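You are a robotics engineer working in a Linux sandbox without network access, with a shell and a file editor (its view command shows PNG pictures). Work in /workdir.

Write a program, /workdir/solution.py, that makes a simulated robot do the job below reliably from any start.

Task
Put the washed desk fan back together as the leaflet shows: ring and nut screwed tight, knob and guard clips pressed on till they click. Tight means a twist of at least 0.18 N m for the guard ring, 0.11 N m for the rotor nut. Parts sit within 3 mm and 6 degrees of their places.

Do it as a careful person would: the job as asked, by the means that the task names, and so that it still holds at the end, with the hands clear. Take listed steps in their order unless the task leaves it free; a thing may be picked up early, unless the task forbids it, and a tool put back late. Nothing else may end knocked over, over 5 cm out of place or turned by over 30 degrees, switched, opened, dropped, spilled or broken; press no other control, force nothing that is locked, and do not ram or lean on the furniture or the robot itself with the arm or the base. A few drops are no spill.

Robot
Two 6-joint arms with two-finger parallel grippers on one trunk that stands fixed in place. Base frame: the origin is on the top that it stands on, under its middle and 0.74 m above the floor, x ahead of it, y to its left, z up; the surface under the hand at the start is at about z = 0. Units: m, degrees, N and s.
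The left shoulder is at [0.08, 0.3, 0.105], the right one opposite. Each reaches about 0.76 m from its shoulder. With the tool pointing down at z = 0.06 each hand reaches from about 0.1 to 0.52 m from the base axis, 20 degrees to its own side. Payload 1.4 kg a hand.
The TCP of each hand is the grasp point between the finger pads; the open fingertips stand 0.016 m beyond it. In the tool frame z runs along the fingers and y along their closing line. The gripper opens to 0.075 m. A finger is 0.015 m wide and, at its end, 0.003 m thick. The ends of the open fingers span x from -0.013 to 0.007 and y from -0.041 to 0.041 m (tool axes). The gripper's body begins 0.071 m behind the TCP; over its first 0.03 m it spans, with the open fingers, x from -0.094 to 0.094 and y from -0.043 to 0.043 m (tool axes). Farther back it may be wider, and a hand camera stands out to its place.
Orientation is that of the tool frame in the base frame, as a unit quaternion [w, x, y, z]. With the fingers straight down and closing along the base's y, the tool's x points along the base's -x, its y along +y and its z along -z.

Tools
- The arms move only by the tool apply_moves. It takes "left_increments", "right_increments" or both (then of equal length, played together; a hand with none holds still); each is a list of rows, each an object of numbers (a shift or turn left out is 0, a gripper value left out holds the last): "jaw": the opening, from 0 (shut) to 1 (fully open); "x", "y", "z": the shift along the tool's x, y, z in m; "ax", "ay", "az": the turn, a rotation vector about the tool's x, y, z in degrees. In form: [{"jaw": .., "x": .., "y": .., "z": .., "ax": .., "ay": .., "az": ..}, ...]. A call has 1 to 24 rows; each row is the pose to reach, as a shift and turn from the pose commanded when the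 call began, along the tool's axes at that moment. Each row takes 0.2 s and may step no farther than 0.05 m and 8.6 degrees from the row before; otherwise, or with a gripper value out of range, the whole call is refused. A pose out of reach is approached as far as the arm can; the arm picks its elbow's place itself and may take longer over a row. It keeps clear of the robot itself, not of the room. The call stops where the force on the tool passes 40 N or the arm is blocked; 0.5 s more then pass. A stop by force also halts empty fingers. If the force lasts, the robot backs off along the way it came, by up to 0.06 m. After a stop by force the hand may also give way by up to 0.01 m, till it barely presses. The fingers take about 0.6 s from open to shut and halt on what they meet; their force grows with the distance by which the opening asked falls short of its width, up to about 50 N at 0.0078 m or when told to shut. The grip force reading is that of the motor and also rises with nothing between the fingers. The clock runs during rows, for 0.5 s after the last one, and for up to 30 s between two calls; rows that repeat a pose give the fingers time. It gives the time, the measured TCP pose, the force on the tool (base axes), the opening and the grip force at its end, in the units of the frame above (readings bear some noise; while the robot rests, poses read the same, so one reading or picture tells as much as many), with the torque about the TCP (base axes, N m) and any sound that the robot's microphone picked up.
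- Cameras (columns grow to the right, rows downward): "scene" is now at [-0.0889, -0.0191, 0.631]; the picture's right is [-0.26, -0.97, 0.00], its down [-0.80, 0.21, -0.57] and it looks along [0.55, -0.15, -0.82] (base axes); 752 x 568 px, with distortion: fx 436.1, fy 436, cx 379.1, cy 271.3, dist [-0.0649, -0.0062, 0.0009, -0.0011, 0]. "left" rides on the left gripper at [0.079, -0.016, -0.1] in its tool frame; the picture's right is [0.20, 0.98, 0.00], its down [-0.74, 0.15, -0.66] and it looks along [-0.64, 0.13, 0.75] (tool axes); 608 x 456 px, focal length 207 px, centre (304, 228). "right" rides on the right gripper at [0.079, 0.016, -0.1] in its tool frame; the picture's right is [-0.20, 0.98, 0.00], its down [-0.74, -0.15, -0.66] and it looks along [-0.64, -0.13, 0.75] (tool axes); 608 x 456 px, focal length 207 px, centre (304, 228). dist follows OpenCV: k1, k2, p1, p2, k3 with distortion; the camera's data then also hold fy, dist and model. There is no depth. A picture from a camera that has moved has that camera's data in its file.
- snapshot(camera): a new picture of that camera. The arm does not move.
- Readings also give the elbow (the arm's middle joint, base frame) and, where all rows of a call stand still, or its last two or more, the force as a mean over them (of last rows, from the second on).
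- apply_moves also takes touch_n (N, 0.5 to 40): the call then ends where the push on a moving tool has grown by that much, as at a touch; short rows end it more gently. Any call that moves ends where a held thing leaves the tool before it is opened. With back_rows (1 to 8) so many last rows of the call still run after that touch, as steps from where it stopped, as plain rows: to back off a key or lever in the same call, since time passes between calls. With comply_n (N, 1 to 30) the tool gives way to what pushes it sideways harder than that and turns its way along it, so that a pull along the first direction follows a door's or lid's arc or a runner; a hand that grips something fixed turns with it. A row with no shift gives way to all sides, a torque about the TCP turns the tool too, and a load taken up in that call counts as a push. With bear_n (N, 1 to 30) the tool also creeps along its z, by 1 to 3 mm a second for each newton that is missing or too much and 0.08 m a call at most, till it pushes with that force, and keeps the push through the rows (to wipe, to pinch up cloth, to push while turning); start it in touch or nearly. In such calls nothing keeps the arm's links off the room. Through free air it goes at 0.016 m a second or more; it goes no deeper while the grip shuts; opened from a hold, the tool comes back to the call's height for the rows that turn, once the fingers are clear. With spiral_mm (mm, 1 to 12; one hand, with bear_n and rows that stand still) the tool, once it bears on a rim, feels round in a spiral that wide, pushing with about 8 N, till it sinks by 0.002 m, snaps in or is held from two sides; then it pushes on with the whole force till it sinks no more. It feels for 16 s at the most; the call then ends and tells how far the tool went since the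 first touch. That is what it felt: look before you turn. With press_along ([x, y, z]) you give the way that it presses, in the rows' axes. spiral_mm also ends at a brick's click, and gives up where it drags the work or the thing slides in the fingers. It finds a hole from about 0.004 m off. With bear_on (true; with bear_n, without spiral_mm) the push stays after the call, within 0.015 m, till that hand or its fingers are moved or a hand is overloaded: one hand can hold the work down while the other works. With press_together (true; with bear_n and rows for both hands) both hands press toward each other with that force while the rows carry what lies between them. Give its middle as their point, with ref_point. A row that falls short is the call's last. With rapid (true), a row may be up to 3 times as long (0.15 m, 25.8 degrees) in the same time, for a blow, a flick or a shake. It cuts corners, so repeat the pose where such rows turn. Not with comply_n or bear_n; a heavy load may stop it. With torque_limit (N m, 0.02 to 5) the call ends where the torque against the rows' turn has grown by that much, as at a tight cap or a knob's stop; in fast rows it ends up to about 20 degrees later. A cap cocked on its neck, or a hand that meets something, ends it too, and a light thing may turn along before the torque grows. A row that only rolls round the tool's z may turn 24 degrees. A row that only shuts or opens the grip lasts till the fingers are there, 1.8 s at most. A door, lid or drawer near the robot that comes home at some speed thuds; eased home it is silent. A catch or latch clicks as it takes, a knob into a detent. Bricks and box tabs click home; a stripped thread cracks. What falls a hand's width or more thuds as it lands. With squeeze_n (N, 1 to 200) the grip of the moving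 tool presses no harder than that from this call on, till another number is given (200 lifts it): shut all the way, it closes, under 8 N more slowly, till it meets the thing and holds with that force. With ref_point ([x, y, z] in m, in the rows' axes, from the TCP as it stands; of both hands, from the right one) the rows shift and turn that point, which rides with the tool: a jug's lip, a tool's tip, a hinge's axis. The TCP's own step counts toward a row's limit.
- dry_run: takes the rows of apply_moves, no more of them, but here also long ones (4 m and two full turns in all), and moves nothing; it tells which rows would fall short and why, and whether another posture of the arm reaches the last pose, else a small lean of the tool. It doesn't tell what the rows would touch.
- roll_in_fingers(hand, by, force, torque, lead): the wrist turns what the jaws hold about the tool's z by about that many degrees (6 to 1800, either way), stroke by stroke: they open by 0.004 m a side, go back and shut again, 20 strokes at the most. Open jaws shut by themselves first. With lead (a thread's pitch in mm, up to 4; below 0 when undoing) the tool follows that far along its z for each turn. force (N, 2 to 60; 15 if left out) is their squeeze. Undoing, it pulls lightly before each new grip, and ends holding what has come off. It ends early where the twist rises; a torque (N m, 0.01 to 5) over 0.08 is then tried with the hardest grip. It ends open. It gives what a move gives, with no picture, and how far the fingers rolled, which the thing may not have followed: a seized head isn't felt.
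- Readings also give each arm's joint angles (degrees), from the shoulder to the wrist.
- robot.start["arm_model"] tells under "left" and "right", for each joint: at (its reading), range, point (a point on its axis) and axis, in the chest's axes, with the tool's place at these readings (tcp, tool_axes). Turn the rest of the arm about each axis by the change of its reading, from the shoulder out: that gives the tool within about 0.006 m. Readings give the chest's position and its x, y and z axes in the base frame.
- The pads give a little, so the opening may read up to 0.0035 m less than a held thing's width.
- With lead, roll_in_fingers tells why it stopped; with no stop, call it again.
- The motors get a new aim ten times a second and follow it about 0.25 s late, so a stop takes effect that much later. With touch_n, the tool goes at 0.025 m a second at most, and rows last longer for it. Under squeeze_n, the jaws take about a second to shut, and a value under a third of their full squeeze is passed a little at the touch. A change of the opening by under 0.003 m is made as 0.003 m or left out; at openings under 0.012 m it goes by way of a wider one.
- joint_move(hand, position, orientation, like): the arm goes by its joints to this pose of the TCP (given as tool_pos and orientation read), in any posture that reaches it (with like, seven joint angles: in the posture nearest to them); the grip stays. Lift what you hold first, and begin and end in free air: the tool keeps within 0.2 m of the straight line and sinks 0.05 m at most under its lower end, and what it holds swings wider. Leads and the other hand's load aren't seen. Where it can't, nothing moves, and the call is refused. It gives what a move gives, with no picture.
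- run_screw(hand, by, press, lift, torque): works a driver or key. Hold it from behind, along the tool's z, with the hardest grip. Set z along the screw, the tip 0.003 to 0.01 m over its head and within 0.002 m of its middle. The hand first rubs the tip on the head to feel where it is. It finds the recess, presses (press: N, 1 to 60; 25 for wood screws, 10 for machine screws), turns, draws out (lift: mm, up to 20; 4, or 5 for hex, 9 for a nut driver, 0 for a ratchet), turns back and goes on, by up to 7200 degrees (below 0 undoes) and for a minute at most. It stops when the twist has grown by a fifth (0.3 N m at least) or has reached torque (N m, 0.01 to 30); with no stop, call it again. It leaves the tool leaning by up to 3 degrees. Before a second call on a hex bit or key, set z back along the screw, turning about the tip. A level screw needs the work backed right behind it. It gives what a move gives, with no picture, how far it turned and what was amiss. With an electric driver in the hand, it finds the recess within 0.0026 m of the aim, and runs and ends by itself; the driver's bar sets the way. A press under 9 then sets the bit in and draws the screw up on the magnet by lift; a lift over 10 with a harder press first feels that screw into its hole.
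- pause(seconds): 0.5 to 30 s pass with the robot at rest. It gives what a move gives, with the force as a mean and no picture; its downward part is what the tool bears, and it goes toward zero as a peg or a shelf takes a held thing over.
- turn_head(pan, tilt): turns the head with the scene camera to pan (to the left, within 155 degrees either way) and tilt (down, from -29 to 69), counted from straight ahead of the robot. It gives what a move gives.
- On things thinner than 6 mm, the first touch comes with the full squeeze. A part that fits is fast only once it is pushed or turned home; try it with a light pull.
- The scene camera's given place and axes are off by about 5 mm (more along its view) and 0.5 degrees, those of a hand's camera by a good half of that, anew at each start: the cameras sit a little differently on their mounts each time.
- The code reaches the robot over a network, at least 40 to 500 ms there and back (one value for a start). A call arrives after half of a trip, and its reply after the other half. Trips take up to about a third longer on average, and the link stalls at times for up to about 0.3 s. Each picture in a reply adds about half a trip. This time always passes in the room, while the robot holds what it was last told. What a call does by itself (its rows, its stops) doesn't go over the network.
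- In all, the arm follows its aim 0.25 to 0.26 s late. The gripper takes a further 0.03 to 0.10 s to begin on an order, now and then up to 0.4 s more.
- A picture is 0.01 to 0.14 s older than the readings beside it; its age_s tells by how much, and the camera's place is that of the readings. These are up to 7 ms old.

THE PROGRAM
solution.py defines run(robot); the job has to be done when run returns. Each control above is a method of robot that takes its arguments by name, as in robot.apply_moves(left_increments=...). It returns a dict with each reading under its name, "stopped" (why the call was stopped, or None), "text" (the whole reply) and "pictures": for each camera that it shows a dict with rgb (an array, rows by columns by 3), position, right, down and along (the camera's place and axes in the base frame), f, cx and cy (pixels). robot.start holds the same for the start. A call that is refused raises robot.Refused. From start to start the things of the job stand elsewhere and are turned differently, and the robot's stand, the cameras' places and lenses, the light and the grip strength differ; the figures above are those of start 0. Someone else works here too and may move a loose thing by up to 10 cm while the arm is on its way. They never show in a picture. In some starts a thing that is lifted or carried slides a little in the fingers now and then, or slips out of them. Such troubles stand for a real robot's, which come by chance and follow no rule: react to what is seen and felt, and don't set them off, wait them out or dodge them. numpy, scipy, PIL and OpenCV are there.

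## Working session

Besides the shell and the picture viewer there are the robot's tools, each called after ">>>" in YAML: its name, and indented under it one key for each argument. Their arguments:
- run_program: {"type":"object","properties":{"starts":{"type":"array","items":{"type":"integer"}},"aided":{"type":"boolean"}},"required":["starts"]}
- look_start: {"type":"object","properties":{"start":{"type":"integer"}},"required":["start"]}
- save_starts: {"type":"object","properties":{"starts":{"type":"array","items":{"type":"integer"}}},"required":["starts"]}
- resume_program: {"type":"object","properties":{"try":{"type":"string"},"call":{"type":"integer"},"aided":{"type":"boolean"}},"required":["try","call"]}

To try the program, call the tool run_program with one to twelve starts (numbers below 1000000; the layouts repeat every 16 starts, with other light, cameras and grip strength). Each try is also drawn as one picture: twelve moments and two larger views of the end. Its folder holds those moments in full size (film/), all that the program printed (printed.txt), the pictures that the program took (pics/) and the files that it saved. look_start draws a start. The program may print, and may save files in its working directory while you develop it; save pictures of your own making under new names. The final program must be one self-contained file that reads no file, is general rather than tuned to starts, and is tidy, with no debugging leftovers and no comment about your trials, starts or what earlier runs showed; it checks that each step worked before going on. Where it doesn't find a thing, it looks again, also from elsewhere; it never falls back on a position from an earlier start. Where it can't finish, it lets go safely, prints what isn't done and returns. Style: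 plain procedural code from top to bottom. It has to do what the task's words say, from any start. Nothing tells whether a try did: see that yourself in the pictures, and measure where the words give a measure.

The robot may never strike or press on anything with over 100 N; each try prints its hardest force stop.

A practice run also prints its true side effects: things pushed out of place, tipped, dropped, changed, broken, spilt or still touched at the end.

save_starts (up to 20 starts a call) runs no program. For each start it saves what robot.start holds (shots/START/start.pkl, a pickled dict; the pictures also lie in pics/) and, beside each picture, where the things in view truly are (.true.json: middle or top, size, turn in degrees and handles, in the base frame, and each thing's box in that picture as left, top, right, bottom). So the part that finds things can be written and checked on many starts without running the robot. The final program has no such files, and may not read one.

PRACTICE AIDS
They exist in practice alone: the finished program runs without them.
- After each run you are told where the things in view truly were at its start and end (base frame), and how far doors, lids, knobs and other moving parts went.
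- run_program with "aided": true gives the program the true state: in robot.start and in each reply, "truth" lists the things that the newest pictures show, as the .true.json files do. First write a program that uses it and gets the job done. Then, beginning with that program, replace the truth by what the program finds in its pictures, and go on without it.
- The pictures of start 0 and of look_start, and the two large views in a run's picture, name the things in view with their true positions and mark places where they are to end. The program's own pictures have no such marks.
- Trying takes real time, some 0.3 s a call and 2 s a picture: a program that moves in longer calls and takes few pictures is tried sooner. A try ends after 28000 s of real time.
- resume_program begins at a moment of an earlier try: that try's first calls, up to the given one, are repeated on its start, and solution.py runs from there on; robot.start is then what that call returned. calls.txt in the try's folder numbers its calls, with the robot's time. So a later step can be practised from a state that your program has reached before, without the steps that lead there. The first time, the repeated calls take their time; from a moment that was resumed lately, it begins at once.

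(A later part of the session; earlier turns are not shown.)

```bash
    item['pose'] = fan['pose'] @ at_level(item['seat'], height)
    item['doubt'] = np.array([0.7 * MM, 0.7 * MM, 2.5 * MM, 1.5 * DEG, 1.5 * DEG, 2 * DEG])
    fit(views, [item], others_of(item), sways=[RIGID] * 2)
    now = item['now'] = inv(fan['pose']) @ item['pose']
    need(item['fits'] > 0.25 and abs(now[2, 3] - height) < 3 * MM and lean_of(now) < 4 * DEG, f"the {item['kind']} does not sit right")
    if item['kind'] in ('rear guard', 'rotor'):
        item['seat'] = upright(item['seat'][:3, 3], yaw_of(now))


def widest_stroke(hand, item):
    """The most that this hand can turn the part in one go, the heading it starts from, and the tool's tilt."""
    place = part('body')['pose'] @ item['seat']
    room, best = room_at(hand, item, place), (0., 0., 0.)
    for tilt in np.radians(range(12, 41, 4)):
        run = 0
        for heading in bearing(hand, place[:3, 3]) + np.radians(range(-65, 66, 5)):
            easy = ease(hand, item, pose(place[:3, 3]) @ grip_on(item['kind'], heading, tilt), 0.045, room) > 0.3
            run = run + 1 if easy else 0
            if (run - 1) * 5 * DEG - tilt > best[0] - best[2] or run > 1 and not best[0]:
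                best = (run - 1) * 5 * DEG, heading, tilt
    return best


def swing(hand, tools, **options):
    """Takes the tool through these poses, which lie close together."""
    corners = [ARM[hand]['q']]
    for tool in tools:
        corners.append(motor_angles(hand, tool, corners[-1]))
        need(margin(hand, corners[-1]) > 0, 'the turn is out of reach')
    return drive(hand, paced(hand, corners, 0.03) if len(tools) > 1 else corners[1:] * 2, **options)


def twist(hand):
    """The torque against a clockwise turn, with the joints' friction in it."""
    return NOW['reply'][hand + '_wrist_torque'][2]


def screw(item):
    """Screws a part down clockwise, stroke by stroke. Near its seat it creeps on till the twist is well above tight."""
    kind, fan = item['kind'], part('body')
    pitch, tight = THREADS[kind]
    seat, rest = np.array(SEATS[kind][:2]) * MM
    whole = 2 * math.pi * math.ceil((rest - seat) / pitch - 0.5)
    need(all([park(hand) for hand in HANDS]), 'an arm is in the way')
    (stroke, first, tilt), hand = max((widest_stroke(hand, item), hand) for hand in HANDS)
    need(stroke > 15 * DEG, f'no room to turn the {kind}')

    def grip(heading, turned):
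        height = rest - (rest - seat) * min(1., turned / whole) + MM
        return pose(apply(fan['pose'], UP * height)) @ grip_on(kind, heading, tilt)

    def arc(start, end, turned, rate):
        return [grip(h, turned + rate * (start - h)) for h in np.linspace(start, end, 3 + int(abs(end - start) / (8 * DEG)))[1:]]

    heading = first - stroke / 2
    set_jaw(hand, opening_for(item))
    need(travel(hand, motor_angles(hand, raised(grip(heading, item['turned']), 0.045))), f'no way to the {kind}')
    find_fan([look(hand)], [RIGID])
    need(glide(hand, raised(grip(heading, item['turned']), 0.002)), f'no way down to the {kind}')
    free, firm, stopped = [0.05], 0, False
    while item['turned'] < 1.5 * whole + math.pi:
        need(swing(hand, arc(heading, first, item['turned'], 0), learn=True), f'the fingers caught on the {kind}')
        settle(hand, grip(first, item['turned']), PINCH, 1 * MM, 1 * MM, 2 * DEG, tries=2)
        set_jaw(hand, 0.)
        need(holds(hand, item), f'missed the {kind}')
        heading, before = first, item['turned'] + heading_of(tool_now(hand))
        while heading > first - stroke + 1e-6 or firm:
            to_go = whole - item['turned']
            creep = stopped or firm or -25 * DEG < to_go < 14 * DEG
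            step = 1.5 * DEG if creep else min(heading - first + stroke, to_go - 12 * DEG if to_go > 0 else math.pi)
            tools = arc(heading, heading - step, item['turned'], 1)
            if not (swing(hand, tools[-1:]) if creep else swing(hand, tools, torque_limit=tight + 0.05)):
                stopped, step = True, wrap(heading - heading_of(tool_now(hand)))
            heading -= step
            item['turned'] = before - heading - wrap(heading_of(tool_now(hand)) - heading)
            item['twist'] = twist(hand) - np.median(free)
            firm = firm + 1 if item['twist'] > 0.11 else 0
            free += [twist(hand)] * (not firm)
            if item['twist'] > 1.1 * tight + 0.08 or firm > 5:
                break
        drive(hand, [ARM[hand]['q']] * 2)
        set_jaw(hand, opening_for(item))
        if firm:
            break
        stopped = False
    rise(hand, 0.06)
    need(firm and item['twist'] > tight + 0.03, f'the {kind} does not get tight')
    inspect([look(hand)], item, seat)


def mount(kind):
    """Fetches a part, puts it on the fan, makes it fast and checks it."""
    fan = part('body')
    need(fan is not None, 'the fan is not found')
    fan['pose'] = upright(fan['pose'][:3, 3] * [1, 1, 0], yaw_of(fan['pose']))
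    item = next((t for t in WORLD if t['kind'] == kind and 'turned' in t), None)
    if item is None:
        seat, _, gates = SEATS[kind]
        hand, goal = fetch(kind, [fan['pose'] @ s for s in seats_for(kind)], (gates[0] - seat + 20) * MM)
        item, NOW['heard'] = carried(hand), ''
        item['seat'] = inv(fan['pose']) @ goal
        eyes = insert(hand, item['seat'])
        if kind in ('knob', 'clip'):
            press_home(hand)
        let_go(hand)
        inspect([look(eye) for eye in eyes], item, SEATS[kind][1] * MM)
        item['turned'] = 0.
    if kind in THREADS:
        screw(item)
    WORLD[:] = others_of(item)
    FITTED.append(item)
    fan['shape'] = fan_shape()
E
python - <<'E'
p='/workdir/src/j_main.py'; s=open(p).read()
s=s.replace("inward * (angle - extra), radius","inward * (angle + extra), radius").replace("inward * (angle + heading - extra)","inward * (angle + heading + extra)")
s=s.replace("""        view['pose'] = STAND['pose'] @ view['pose']
    return pairs
""","""        view['pose'] = STAND['pose'] @ view['pose']
""")
a=s.index("    for view in views:\n        view['pose'] = STAND"); s=s[:a]
s+='''

def start_up(robot):
    NOW.update(robot=robot, heard='', mistaken=[])
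    for hand in HANDS:
        set_up_arm(hand, robot.start)
    take_readings(robot.start)
    views = calibrate_robot()
    find_parts([v for k, v in enumerate(views) if k % 2 or v['name'] == 'scene'], 0.6)
    level_stand(views)
    survey()


# --------------------------------------------------------------------- job

STEPS = ['knob', 'rear guard', 'ring', 'rotor', 'nut', 'front guard', 'clip', 'clip', 'clip', 'clip']


def empty_hands():
    """Puts back what a hand holds, and takes both hands out of the way."""
    for hand in HANDS:
        item = ARM[hand]['load']
        if item is not None and holds(hand, item):
            rise(hand, 0.07)
            put_down(hand, item['home'] @ inv(item['grip']))
        ARM[hand]['load'] = None
        if finger_gap(hand) < 0.02 or item is not None:
            set_jaw(hand, max(0.04, finger_gap(hand) + 0.015))
    for hand in HANDS:
        if not park(hand):
            rise(hand, 0.06)
    return all([park(hand) for hand in HANDS])


def attempt(step, *arguments):
    """Does a step; after a setback it clears the hands, looks round and tries again."""
    for count in range(5):
        try:
            if count:
                empty_hands()
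                survey()
            step(*arguments)
            return True
        except (RuntimeError, NOW['robot'].Refused) as trouble:
            print(f'Setback: {trouble}.')
    return False


def run(robot):
    start_up(robot)
    done = attempt(place_body) and all(attempt(mount, kind) for kind in STEPS)
    attempt(empty_hands)
    print('The fan is put together.' if done else 'Not done: ' + ', '.join(STEPS[len(FITTED):]) + '.')
'''
open(p,'w').write(s)
E
python -c "
import glob
src=''.join(open(f).read() for f in sorted(glob.glob('/workdir/src/*.py'))); compile(src,'x','exec'); print(len(src.split('\n')))"; python -m pyflakes --version
```

```text
2021
python3.13: No module named pyflakes
```

```bash
cd /workdir && ls src dev && wc -l src/*.py && cat src/a_geometry.py src/b_motion.py src/c_cameras.py
```

```text
dev:
__pycache__
ba.py
base.py
devlib.py
dims.py
errfit.py
errfit_g.py
exp.py
geo.py
kin.py
lag.py
mont.py
see.py
sfm.py
sv.py
t1.py
t2.py
t3.py
t_cal.py
t_col.py
t_geo.py
t_lay.py
t_sv.py

src:
a_geometry.py
b_motion.py
c_cameras.py
d_shapes.py
e_fitting.py
f_planning.py
g_survey.py
h_handling.py
i_assembly.py
j_main.py
  224 src/a_geometry.py
  168 src/b_motion.py
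  205 src/c_cameras.py
  144 src/d_shapes.py
  200 src/e_fitting.py
  171 src/f_planning.py
  202 src/g_survey.py
  336 src/h_handling.py
  267 src/i_assembly.py
  103 src/j_main.py
 2020 total
"""Puts the washed desk fan back together in the order of its leaflet."""
import math

import cv2
import numpy as np
from scipy import ndimage, sparse
from scipy.linalg import block_diag
from scipy.sparse.csgraph import connected_components
from scipy.spatial import ConvexHull
from scipy.spatial.transform import Rotation

HANDS = ('left', 'right')
UP = np.array([0., 0., 1.])
MM = 0.001
DEG = math.pi / 180
FULL_GAP = 0.075
NOW = {}    # the robot, its newest readings and what it has heard
ARM = {}    # per hand: joint model, calibration, command, load
WORLD = []  # the fan's body and its loose parts, where they were last seen
FITTED = []  # the parts that are on the body
FLOOR = dict(heaps=np.zeros((0, 4)), back=0.5, side=dict(left=0.49, right=0.49))    # the table, and the room to move in
STAND = dict(pose=np.eye(4), head=np.eye(4))    # the robot's stand on the table; the head camera's mount


# ---------------------------------------------------------------- geometry
# A pose is a 4 x 4 matrix. Angles are in radians unless a name says otherwise.

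def skew(v):
    return np.array([[0, -v[2], v[1]], [v[2], 0, -v[0]], [-v[1], v[0], 0]], float)


def rot(v):
    angle = math.sqrt(v[0] * v[0] + v[1] * v[1] + v[2] * v[2])
    k = skew(v)
    if angle < 1e-9:
        return np.eye(3) + k
    return np.eye(3) + math.sin(angle) / angle * k + (1 - math.cos(angle)) / angle ** 2 * k @ k


def rotvec(r):
    v = np.array([r[2, 1] - r[1, 2], r[0, 2] - r[2, 0], r[1, 0] - r[0, 1]]) / 2
    sin, cos = math.sqrt(v @ v), (r[0, 0] + r[1, 1] + r[2, 2] - 1) / 2
    if cos < -0.95:
        return Rotation.from_matrix(r).as_rotvec()
    return v if sin < 1e-9 else v * math.atan2(sin, cos) / sin


def pose(position=(0, 0, 0), rotation=None):
    t = np.eye(4)
    t[:3, 3] = position
    if rotation is not None:
        t[:3, :3] = rotation
    return t


def upright(position, yaw=0.):
    return pose(position, rot(UP * yaw))


def inv(t):
    return pose(-t[:3, :3].T @ t[:3, 3], t[:3, :3].T)


def apply(t, points):
    return np.asarray(points, float) @ t[:3, :3].T + t[:3, 3]


def nudged(t, step):
    """The pose shifted by step[:3] and turned about its own origin by step[3:]."""
    return pose(t[:3, 3] + step[:3], rot(step[3:]) @ t[:3, :3])


def raised(t, height):
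    return pose(t[:3, 3] + UP * height, t[:3, :3])


def gap(a, b):
    """The step that takes pose a to pose b."""
    return np.concatenate([b[:3, 3] - a[:3, 3], rotvec(b[:3, :3] @ a[:3, :3].T)])


def norm(v):
    return float(np.linalg.norm(v))


def wrap(angle, period=2 * math.pi):
    return (angle + period / 2) % period - period / 2


def yaw_of(t):
    return math.atan2(t[1, 0] - t[0, 1], t[0, 0] + t[1, 1])


def lean_of(t):
    return math.acos(max(-1., min(1., t[2, 2])))


def orthonormal(columns):
    u, _, vt = np.linalg.svd(np.array(columns, float).T)
    return u @ vt


def hand_axes(heading, tilt):
    """Tool axes with a level closing line, the fingers leaning from straight down toward the heading."""
    return rot(UP * heading) @ rot([0, -tilt, 0]) @ np.diag([-1., 1., -1.])


# -------------------------------------------------------------- kinematics
# The joint readings come from the motors. The links stand off them by an offset that is
# calibrated at each start, and bend a little under load.

JOINTS = [0, 1, 3, 4, 5, 6]
BEND = np.array([0.04, 0.04, 0.07, 0.12, 0.6, 0.3]) * DEG    # per N m
PLAY = np.array([0.1, 0., 0., 0.03, 0.06, 0.03]) * DEG


def set_up_arm(hand, start):
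    model = start['arm_model'][hand]
    chest = np.array(start['chest position'])
    axes = np.array(model['axis'])[JOINTS]
    arm = ARM[hand] = dict(
        at=np.radians(model['at'])[JOINTS], range=np.radians(model['range'])[JOINTS],
        point=np.array(model['point'])[JOINTS] + chest, axis=axes / np.linalg.norm(axes, axis=1)[:, None],
        tool=pose(model['tcp'] + chest, orthonormal(model['tool_axes'])),
        offset=np.zeros(6), shift=np.zeros(3), mount=np.eye(4), slack=np.zeros(6), load=None,
        sag=np.array([0., -0.15, 0.1, -0.1, 0., 0.]) * DEG, drag=np.array([0.22, 0.5, 0.27, 0.33, 0.32, 0.27]) * DEG)
    arm['k'] = np.array([skew(a) for a in arm['axis']])
    arm['kk'] = arm['k'] @ arm['k']
    arm['camera'] = inv(arm['tool']) @ given_pose(start['pictures'][hand])
    arm['aim'] = arm['q'] = arm['at'].copy()


def given_pose(picture):
    return pose(picture['position'], orthonormal([picture['right'], picture['down'], picture['along']]))


def chain(hand, q):
    """Tool pose, joint points and joint axes for these link angles."""
    arm = ARM[hand]
    d = (q - arm['at'])[:, None, None]
    turns = np.eye(3) + np.sin(d) * arm['k'] + (1 - np.cos(d)) * arm['kk']
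    r, t = np.eye(3), np.zeros(3)
    points, axes = np.empty((6, 3)), np.empty((6, 3))
    for i in range(6):
        points[i], axes[i] = r @ arm['point'][i] + t, r @ arm['axis'][i]
        r = r @ turns[i]
        t = points[i] - r @ arm['point'][i]
    return pose(t, r) @ arm['tool'], points, axes


def levers(point, points, axes):
    """Jacobian of a frame at this point."""
    d, a = (point - points).T, axes.T
    return np.array([a[1] * d[2] - a[2] * d[1], a[2] * d[0] - a[0] * d[2], a[0] * d[1] - a[1] * d[0], *a])


def jacobian(hand, q):
    tool, points, axes = chain(hand, q)
    return levers(tool[:3, 3], points, axes)


def weight_torques(tool, points, axes):
    centres = np.array([points[0], (points[1] + points[2]) / 2, (points[2] + points[3]) / 2, points[4], points[5],
                        apply(tool, [-0.035, 0, -0.095])])
    weights = 9.8 * np.array([0, 1.2, 0.9, 0.45, 0.4, 0.6])
    beyond = np.cumsum((weights[:, None] * centres)[::-1], 0)[::-1] - np.cumsum(weights[::-1])[::-1, None] * points
    return axes[:, 1] * beyond[:, 0] - axes[:, 0] * beyond[:, 1]


def link_angles(hand, q, slack=0.):
    return q + ARM[hand]['offset'] + BEND * weight_torques(*chain(hand, q)) + slack


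def footing(hand):
    return STAND['pose'] @ pose(ARM[hand]['shift'])


def true_tool(hand, q, slack=0.):
    return footing(hand) @ chain(hand, link_angles(hand, q, slack))[0]


def solve_chain(hand, target, q):
    for _ in range(25):
        tool, points, axes = chain(hand, q)
        error = gap(tool, target)
        if np.abs(error).max() < 2e-5:
            return q
        j = levers(tool[:3, 3], points, axes)
        step = np.linalg.solve(j.T @ j + 1e-5 * np.eye(6), j.T @ error)
        q = q + step * min(1., 0.5 / np.abs(step).max())
    return None


def motor_angles(hand, target, near=None):
    """Motor angles that truly bring the tool to this pose, or None."""
    arm = ARM[hand]
    target = inv(footing(hand)) @ target
    if near is None:
        near = np.array([bearing(hand, target[:3, 3]) * arm['axis'][0, 2], 0.35, 1.4, 1., math.pi / 2, 0.])
    links = solve_chain(hand, target, near)
    if links is None:
        return None
    return 2 * (links - arm['offset']) + arm['offset'] - link_angles(hand, links - arm['offset'])


def margin(hand, q):
    """How far the joints are from their ends."""
    if q is None:
        return -1.
    ends = ARM[hand]['range']
    return float(min((q - ends[:, 0]).min(), (ends[:, 1] - q).min(), q[2] - 18 * DEG))


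def bearing(hand, point):
    d = np.asarray(point)[:2] - ARM[hand]['point'][0, :2]
    return math.atan2(d[1], d[0])


def reach(hand, point):
    return norm(np.asarray(point)[:2] - ARM[hand]['point'][0, :2])


def around(hand, angle, radius, height):
    return np.append(ARM[hand]['point'][0, :2] + radius * np.array([math.cos(angle), math.sin(angle)]), height)


# ------------------------------------------------------------------ motion
# Each joint is a spring with friction. Aims are set beyond the wanted angles by what the
# friction takes, and by what is needed for a push.

STIFF = np.array([80., 80., 80., 10., 10., 10.])    # N m per radian
SCATTER = 0.16 * DEG                                # how exactly a joint can be put


def need(condition, trouble):
    if not condition:
        raise RuntimeError(trouble)


def call(name, **arguments):
    reply = getattr(NOW['robot'], name)(**arguments)
    if 'left_tool_pos' in reply:
        take_readings(reply)
    NOW['heard'] += reply['text'].partition('heard:')[2].partition('\n')[0]
    return reply


def take_readings(reply):
    NOW['reply'] = reply
    for hand in HANDS:
        arm = ARM[hand]
        w, x, y, z = reply[hand + '_orientation']
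        read = pose(reply[hand + '_tool_pos'], Rotation.from_quat([x, y, z, w]).as_matrix())
        q = np.radians(reply[hand + '_joint angles'])[JOINTS]
        tool, points, axes = chain(hand, q)
        weight = np.array([1 / 1e-4] * 3 + [1 / 8e-4] * 3)
        j = levers(tool[:3, 3], points, axes) * weight[:, None]
        q = q + np.linalg.solve(j.T @ j + np.eye(6) / 6e-4 ** 2, j.T @ (gap(tool, read) * weight))
        moved = np.abs(q - arm['q']) > 0.08 * DEG
        arm['slack'] = np.clip(arm['slack'] - (q - arm['q']) * moved, -PLAY, PLAY)
        arm['q'] = q


def tool_now(hand):
    return true_tool(hand, ARM[hand]['q'], ARM[hand]['slack'])


def rows_for(hand, aims, jaw):
    start = chain(hand, ARM[hand]['aim'])[0]
    rows = []
    for q in aims:
        t = inv(start) @ chain(hand, q)[0]
        values = np.concatenate([t[:3, 3], np.degrees(rotvec(t[:3, :3]))])
        rows.append(dict(zip(('x', 'y', 'z', 'ax', 'ay', 'az'), map(float, values))))
        if jaw is not None:
            rows[-1]['jaw'] = float(min(1., max(0., jaw)))
    return rows


def play(paths, jaw=None, **options):
    """Sends each hand through its list of joint aims. Tells whether it ran without a stop."""
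    length = max(len(path) for path in paths.values())
    paths = {hand: list(path) + [path[-1]] * (length - len(path)) for hand, path in paths.items()}
    for first in range(0, length, 24):
        rows = {hand + '_increments': rows_for(hand, path[first:first + 24], jaw) for hand, path in paths.items()}
        reply = call('apply_moves', **rows, **options)
        short = reply['stopped'] or 'out of reach' in reply['text']
        for hand, path in paths.items():
            ARM[hand]['aim'] = ARM[hand]['q'] if short else path[first:first + 24][-1]
        if short:
            return False
    return True


def drive(hand, path, pushes=None, learn=False, **options):
    """Takes the motors through these angles. Pushes: a force and a torque at the TCP for each of them."""
    arm = ARM[hand]
    aims, held, way = [], arm['q'], np.zeros(6)
    for k, q in enumerate(path):
        moving = np.abs(q - held) > 0.06 * DEG
        way, held = np.where(moving, np.sign(q - held), way), np.where(moving, q, held)
        aims.append(q + arm['sag'] + way * arm['drag'])
        if pushes is not None:
            aims[-1] += jacobian(hand, q).T @ pushes[k] / STIFF
    done = play({hand: aims}, **options)
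    if done and learn:
        miss = np.clip(path[-1] - arm['q'], -0.6 * DEG, 0.6 * DEG) * np.abs(way)
        arm['sag'] = arm['sag'] + 0.45 * miss
        arm['drag'] = np.clip(arm['drag'] + 0.15 * miss * way, 0.1 * DEG, 1.2 * DEG)
    return done


def paced(hand, corners, stride):
    """Motor angles along these corners, a row's length apart, that start and end gently."""
    fine = np.vstack([np.linspace(a, b, 5)[1:] for a, b in zip(corners, corners[1:])])
    fine = np.vstack([corners[0], fine])
    tools = [chain(hand, q)[0] for q in fine]
    steps = [gap(a, b) for a, b in zip(tools, tools[1:])]
    way = np.cumsum([0] + [max(norm(s[:3]) / stride, norm(s[3:]) / min(6.5 * DEG, 5 * stride), 1e-6) for s in steps])
    last = min(1., way[-1])
    main = np.linspace(0, way[-1] - 0.6 * last, math.ceil(way[-1] - 0.6 * last) + 1)
    stops = np.concatenate([[0.35 * main[1]], main[1:], way[-1] - last * np.array([0.3, 0.12, 0.035, 0])])
    return list(np.array([np.interp(stops, way, angles) for angles in fine.T]).T)


def line(hand, target):
    """Motor angles along the straight line to this pose, or None."""
    corners = [ARM[hand]['q']]
    start = true_tool(hand, corners[0])
    step = gap(start, target)
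    count = math.ceil(max(norm(step[:3]) / 0.015, norm(step[3:]) / (10 * DEG), 1))
    for k in range(1, count + 1):
        corners.append(motor_angles(hand, nudged(start, step * k / count), corners[-1]))
        if margin(hand, corners[-1]) < min(0.7 * DEG, margin(hand, corners[0])):
            return None
    return corners


def glide(hand, target, stride=0.012, learn=True):
    corners = line(hand, target)
    return corners is not None and drive(hand, paced(hand, corners, stride), learn=learn)


def dip_way(hand, point):
    """How this point of the tool moves for each metre that the shoulder alone lowers it, and the angles for that."""
    tool, points, axes = chain(hand, link_angles(hand, ARM[hand]['q']))
    lever = footing(hand)[:3, :3] @ levers(apply(tool, point), points, axes)[:3, 1]
    return lever / -lever[2], np.eye(6)[1] / -lever[2]


def dip(hand, point, depth):
    """Lowers or lifts the hand by the shoulder alone: the other joints stick, so the path is exact."""
    q, step = ARM[hand]['q'], depth * dip_way(hand, point)[1]
    return drive(hand, [q + step * f for f in np.linspace(0, 1, 3 + int(abs(depth) / 0.002))[1:]] + [q + step])


def settle(hand, target, point, across=0.5 * MM, up=1.2 * MM, turn=1. * DEG, hover=0., tries=7):
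    """Brings this point of the tool to its place in the target pose, moving only the joints that help.

    With hover it ends that much higher, from where a dip leads to the place."""
    weight = np.diag(1 / np.array([across, across, up, turn, turn, turn]))
    if hover:
        way, angles = dip_way(hand, point)
        weight[:2, 2] = way[:2] / across
        target = nudged(target, -hover * jacobian(hand, ARM[hand]['q']) @ angles)
    for attempt in range(tries + 1):
        q = ARM[hand]['q']
        error = weight @ gap(tool_now(hand) @ pose(point), target @ pose(point))
        if max(norm(error[:2]), abs(error[2]), norm(error[3:])) < 1 or attempt == tries:
            return norm(error[:2]) < 2
        tool, points, axes = chain(hand, link_angles(hand, q))
        j = weight @ levers(apply(tool, point), points, axes)
        choices = []
        for subset in range(1, 64):
            used = j * [(subset >> i) & 1 for i in range(6)]
            step = np.linalg.solve(used.T @ used + np.eye(6) / (20 * DEG) ** 2, used.T @ error)
            choices.append((norm(error - used @ step) ** 2 + norm(used * SCATTER) ** 2, subset, step))
        step = min(choices)[2]
        step = np.where(np.abs(step) > 1e-9, np.sign(step) * np.maximum(np.abs(step), 0.07 * DEG), 0)
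        wanted = np.clip(q + step, *(ARM[hand]['range'] + [0.5 * DEG, -0.5 * DEG]).T)
        if not drive(hand, [q + (wanted - q) * f for f in (0.5, 0.85, 1)], learn=True):
            return False


def set_jaw(hand, opening):
    """Opens or shuts the fingers; returns the gap between them."""
    play({hand: [ARM[hand]['aim']] * 2}, opening / FULL_GAP)
    return finger_gap(hand)


def finger_gap(hand):
    return NOW['reply'][hand + '_finger_gap']


# ----------------------------------------------------------------- cameras

def make_view(name, picture):
    view = dict(name=name, rgb=picture['rgb'], given=given_pose(picture), clock=NOW['reply']['clock'],
                f=np.array([picture['f'], picture.get('fy', picture['f'])]),
                centre=np.array([picture['cx'], picture['cy']]), dist=np.array(picture.get('dist', np.zeros(5))),
                arms={h: (ARM[h]['q'].copy(), ARM[h]['slack'].copy(), NOW['reply'][h + '_finger_gap']) for h in HANDS})
    view['pose'] = modelled_pose(view)
    return view


def look(name):
    return make_view(name, call('snapshot', camera=name)['pictures'][name])


def modelled_pose(view):
    """Where the camera truly was, by the calibration."""
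    name = view['name']
    if name == 'scene':
        return STAND['pose'] @ view['given'] @ STAND['head']
    q, slack, _ = view['arms'][name]
    return true_tool(name, q, slack) @ ARM[name]['camera'] @ ARM[name]['mount']


def to_pixels(view, local):
    """Pixels of points given in the camera's frame."""
    xy = local[..., :2] / np.maximum(local[..., 2:], 1e-3)
    if view['name'] == 'scene':
        k1, k2, p1, p2, k3 = view['dist']
        x, y = xy[..., 0], xy[..., 1]
        r2 = np.minimum(x * x + y * y, 2.)
        scale = 1 + r2 * (k1 + r2 * (k2 + r2 * k3))
        xy = np.stack([x * scale + 2 * p1 * x * y + p2 * (r2 + 2 * x * x),
                       y * scale + p1 * (r2 + 2 * y * y) + 2 * p2 * x * y], -1)
    return xy * view['f'] + view['centre'] - 0.5


def project(view, points):
    return to_pixels(view, apply(inv(view['pose']), points))


def rays(view, pixels):
    """Directions of these pixels in the camera's frame, with a depth of one."""
    pixels = np.asarray(pixels, float).reshape(-1, 2)
    local = np.ones((len(pixels), 3))
    local[:, :2] = (pixels + 0.5 - view['centre']) / view['f']
    for _ in range(6 if view['name'] == 'scene' else 0):
        local[:, :2] += (pixels - to_pixels(view, local)) / view['f']
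    return local


def on_level(view, pixels, height):
    """Where the rays of these pixels meet a level plane."""
    d = rays(view, pixels) @ view['pose'][:3, :3].T
    origin = view['pose'][:3, 3]
    return origin + d * ((height - origin[2]) / np.minimum(d[:, 2:], -1e-3))


def sample(image, pixels):
    pixels = np.asarray(pixels, np.float32)
    return cv2.remap(image, pixels[..., 0], pixels[..., 1], cv2.INTER_LINEAR, borderMode=cv2.BORDER_REPLICATE)


def inside(view, pixels, border=2):
    height, width = view['rgb'].shape[:2]
    return np.all((pixels > border) & (pixels < np.array([width, height]) - 1 - border), -1)


# ------------------------------------------------------------- calibration
# Marks on the room, seen from several postures, give the joint offsets and the camera mounts.

def find_marks(view):
    """Finds features in the picture as turned to face straight ahead, where they look alike from all postures."""
    facing = orthonormal([[0, -1, 0], [-0.34, 0, -0.94], [0.94, 0, -0.34]])
    focal, centre = (420., [500, 60]) if view['name'] == 'scene' else (300., [560, 330])
    turn = view['pose'][:3, :3].T @ facing
    grid = np.stack([*np.meshgrid(np.arange(1120.), np.arange(800.)), np.ones((800, 1120))], -1)
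    grid[..., :2] = (grid[..., :2] - centre) / focal
    local = grid @ turn.T
    pixels = to_pixels(view, local).astype(np.float32)
    grey = cv2.cvtColor(view['rgb'], cv2.COLOR_RGB2GRAY)
    free = np.ones_like(grey)
    if view['name'] != 'scene':
        free[175:] = cv2.erode(np.uint8(cv2.blur(grey, (7, 7)) > 0.5 * np.median(grey)), np.ones((13, 13)))[175:]
        free[275:, 125:485] = 0
    mask = np.uint8(inside(view, pixels, 4) & (local[..., 2] > 0.3 * np.linalg.norm(local, axis=-1))) * sample(free, pixels)
    turned = cv2.remap(grey, pixels[..., 0], pixels[..., 1], cv2.INTER_CUBIC)
    sift = cv2.SIFT_create(1500, contrastThreshold=0.025, enable_precise_upscale=True)
    points, view['looks'] = sift.detectAndCompute(turned, mask)
    local = np.array([[(k.pt[0] - centre[0]) / focal, (k.pt[1] - centre[1]) / focal, 1] for k in points]).reshape(-1, 3) @ turn.T
    view['marks'] = local[:, :2] / local[:, 2:]
    view['matches'] = {}


def match_marks(a, b):
    if min(len(a['marks']), len(b['marks'])) < 20:
        return np.zeros((0, 2), int)
    pairs = np.array([(m.queryIdx, m.trainIdx) for m, n in cv2.BFMatcher().knnMatch(a['looks'], b['looks'], k=2)
                      if m.distance < 0.72 * n.distance], int).reshape(-1, 2)
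    if len(pairs) < 15:
        return pairs[:0]
    _, fits = cv2.findEssentialMat(a['marks'][pairs[:, 0]], b['marks'][pairs[:, 1]], np.eye(3), cv2.RANSAC, 0.999, 0.005)
    return pairs[fits.ravel() > 0] if fits is not None and fits.sum() >= 15 else pairs[:0]


def mark_tracks(views):
    """For each sighting of a mark that three or more views share: the view, the mark and where it was seen."""
    first = np.cumsum([0] + [len(v['marks']) for v in views])
    links = []
    for i, a in enumerate(views):
        nearest = sorted(range(i), key=lambda k: norm(gap(a['pose'], views[k]['pose']) * ([1] * 3 + [0.1] * 3)))
        for k in nearest[:6] + nearest[6::3]:
            if k not in a['matches']:
                a['matches'][k] = match_marks(a, views[k])
        links += [pairs + [first[i], first[k]] for k, pairs in a['matches'].items()]
    links = np.vstack(links)
    _, mark = connected_components(sparse.coo_matrix((np.ones(len(links)), links.T), (first[-1],) * 2), directed=False)
    seer = np.repeat(np.arange(len(views)), np.diff(first))
    count = np.bincount(mark)
    keep = ((count >= 3) & (np.bincount(np.unique(np.c_[mark, seer], axis=0)[:, 0]) >= 0.85 * count))[mark]
    return seer[keep], np.unique(mark[keep], return_inverse=True)[1], np.vstack([v['marks'] for v in views])[keep]


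def sum_by(index, values, count):
    picker = sparse.csr_matrix((np.ones(len(index)), (index, np.arange(len(index)))), (count, len(index)))
    return (picker @ values.reshape(len(index), -1)).reshape(count, *values.shape[1:])


def calibration_values():
    mount = lambda t: gap(np.eye(4), t)
    return np.concatenate([np.concatenate([mount(ARM[h]['mount']), ARM[h]['offset'], ARM[h]['shift']]) for h in HANDS]
                          + [mount(STAND['head'])])


def set_calibration(values):
    for hand, v in zip(HANDS, values[:30].reshape(2, 15)):
        ARM[hand].update(mount=nudged(np.eye(4), v[:6]), offset=v[6:12], shift=v[12:])
    STAND['head'] = nudged(np.eye(4), values[30:])


def calibration_levers(view):
    """How the view's modelled pose changes with each calibration value."""
    j = np.zeros((6, 36))
    first = 30 if view['name'] == 'scene' else 15 * HANDS.index(view['name'])
    t = modelled_pose(view)
    j[:3, first:first + 3] = j[3:, first + 3:first + 6] = t[:3, :3]
    if view['name'] != 'scene':
        _, points, axes = chain(view['name'], link_angles(view['name'], view['arms'][view['name']][0]))
        j[:, first + 6:first + 12] = levers(t[:3, 3], apply(footing(view['name']), points), axes)
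        j[:3, first + 12:first + 15] = np.eye(3)
    return j


def calibrate(views):
    """Bundle adjustment of marks, views and calibration. Returns how many sightings fit in each view."""
    for view in views:
        if 'marks' not in view:
            find_marks(view)
    seer, mark, seen = mark_tracks(views)
    n_views, n_marks = len(views), mark.max() + 1
    poses = np.array([modelled_pose(v) for v in views])
    focal = np.array([v['f'][0] for v in views])[seer, None]
    d = np.einsum('nij,nj->ni', poses[seer, :3, :3], np.c_[seen, np.ones(len(seen))])
    across = np.eye(3) - d[:, :, None] * d[:, None] / (d * d).sum(1)[:, None, None]
    guess = poses[seer, :3, 3] + 0.5 * d
    marks = np.linalg.solve(sum_by(mark, across + 0.002 * np.eye(3), n_marks),
                            sum_by(mark, across @ poses[seer, :3, 3:] + 0.002 * guess[..., None], n_marks))[..., 0]
    doubt = np.array(2 * ([3 * MM] * 3 + [0.25 * DEG] * 3 + [4 * DEG] * 6 + [8 * MM, 4 * MM, 1.5 * MM])
                     + [5 * MM] * 3 + [0.5 * DEG] * 3)
    wobble = np.array([0.35 * MM] * 3 + [0.07 * DEG] * 3)
    for turn in range(22):
        arms = marks[mark] - poses[seer, :3, 3]
        local = np.einsum('nji,nj->ni', poses[seer, :3, :3], arms)
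        depth = np.maximum(local[:, 2:], 0.02)
        miss = (seen - local[:, :2] / depth) * focal
        size, scale = np.linalg.norm(miss, axis=1), max(0.4, 25 * 0.7 ** turn)
        weight = ((local[:, 2] > 0.04) * (size < max(3., 20 * scale)) / (1 + (size / scale) ** 2) / scale ** 2)[:, None, None]
        lens = np.concatenate([np.broadcast_to(np.eye(2), (len(seen), 2, 2)), (-local[:, :2] / depth)[..., None]], 2)
        by_mark = lens * (focal / depth)[..., None] @ poses[seer, :3, :3].transpose(0, 2, 1)
        by_view = np.concatenate([-by_mark, np.cross(by_mark, arms[:, None])], 2)
        mark_t, view_t = weight * by_mark.transpose(0, 2, 1), weight * by_view.transpose(0, 2, 1)
        spread = np.linalg.inv(sum_by(mark, mark_t @ by_mark, n_marks) + 30 * np.eye(3))
        pull = sum_by(mark, mark_t @ miss[..., None], n_marks)
        ties = sum_by(mark * n_views + seer, view_t @ by_mark, n_marks * n_views).reshape(n_marks, -1, 3)
        h, g = np.zeros((6 * n_views + 36,) * 2), np.zeros(6 * n_views + 36)
        h[:-36, :-36] -= np.tensordot(ties @ spread, ties, ([0, 2], [0, 2]))
        g[:-36] = sum_by(seer, view_t @ miss[..., None], n_views).ravel() - (ties @ spread @ pull).sum(0).ravel()
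        for k, block in enumerate(sum_by(seer, view_t @ by_view, n_views)):
            h[6 * k:6 * k + 6, 6 * k:6 * k + 6] += block
            j = np.zeros((6, len(g)))
            j[:, 6 * k:6 * k + 6], j[:, -36:] = np.eye(6), -calibration_levers(views[k])
            j /= wobble[:, None]
            h += j.T @ j
            g += j.T @ (gap(poses[k], modelled_pose(views[k])) / wobble)
        h[-36:, -36:] += np.diag(doubt ** -2.)
        g[-36:] -= calibration_values() / doubt ** 2
        step = np.linalg.solve(h, g)
        marks += (spread @ (pull - ties.transpose(0, 2, 1) @ step[:-36, None]))[..., 0]
        poses = np.array([nudged(t, s) for t, s in zip(poses, step[:-36].reshape(-1, 6))])
        set_calibration(calibration_values() + step[-36:])
    for view, t in zip(views, poses):
        view['pose'] = t
    return np.bincount(seer, size < 1., n_views)
```

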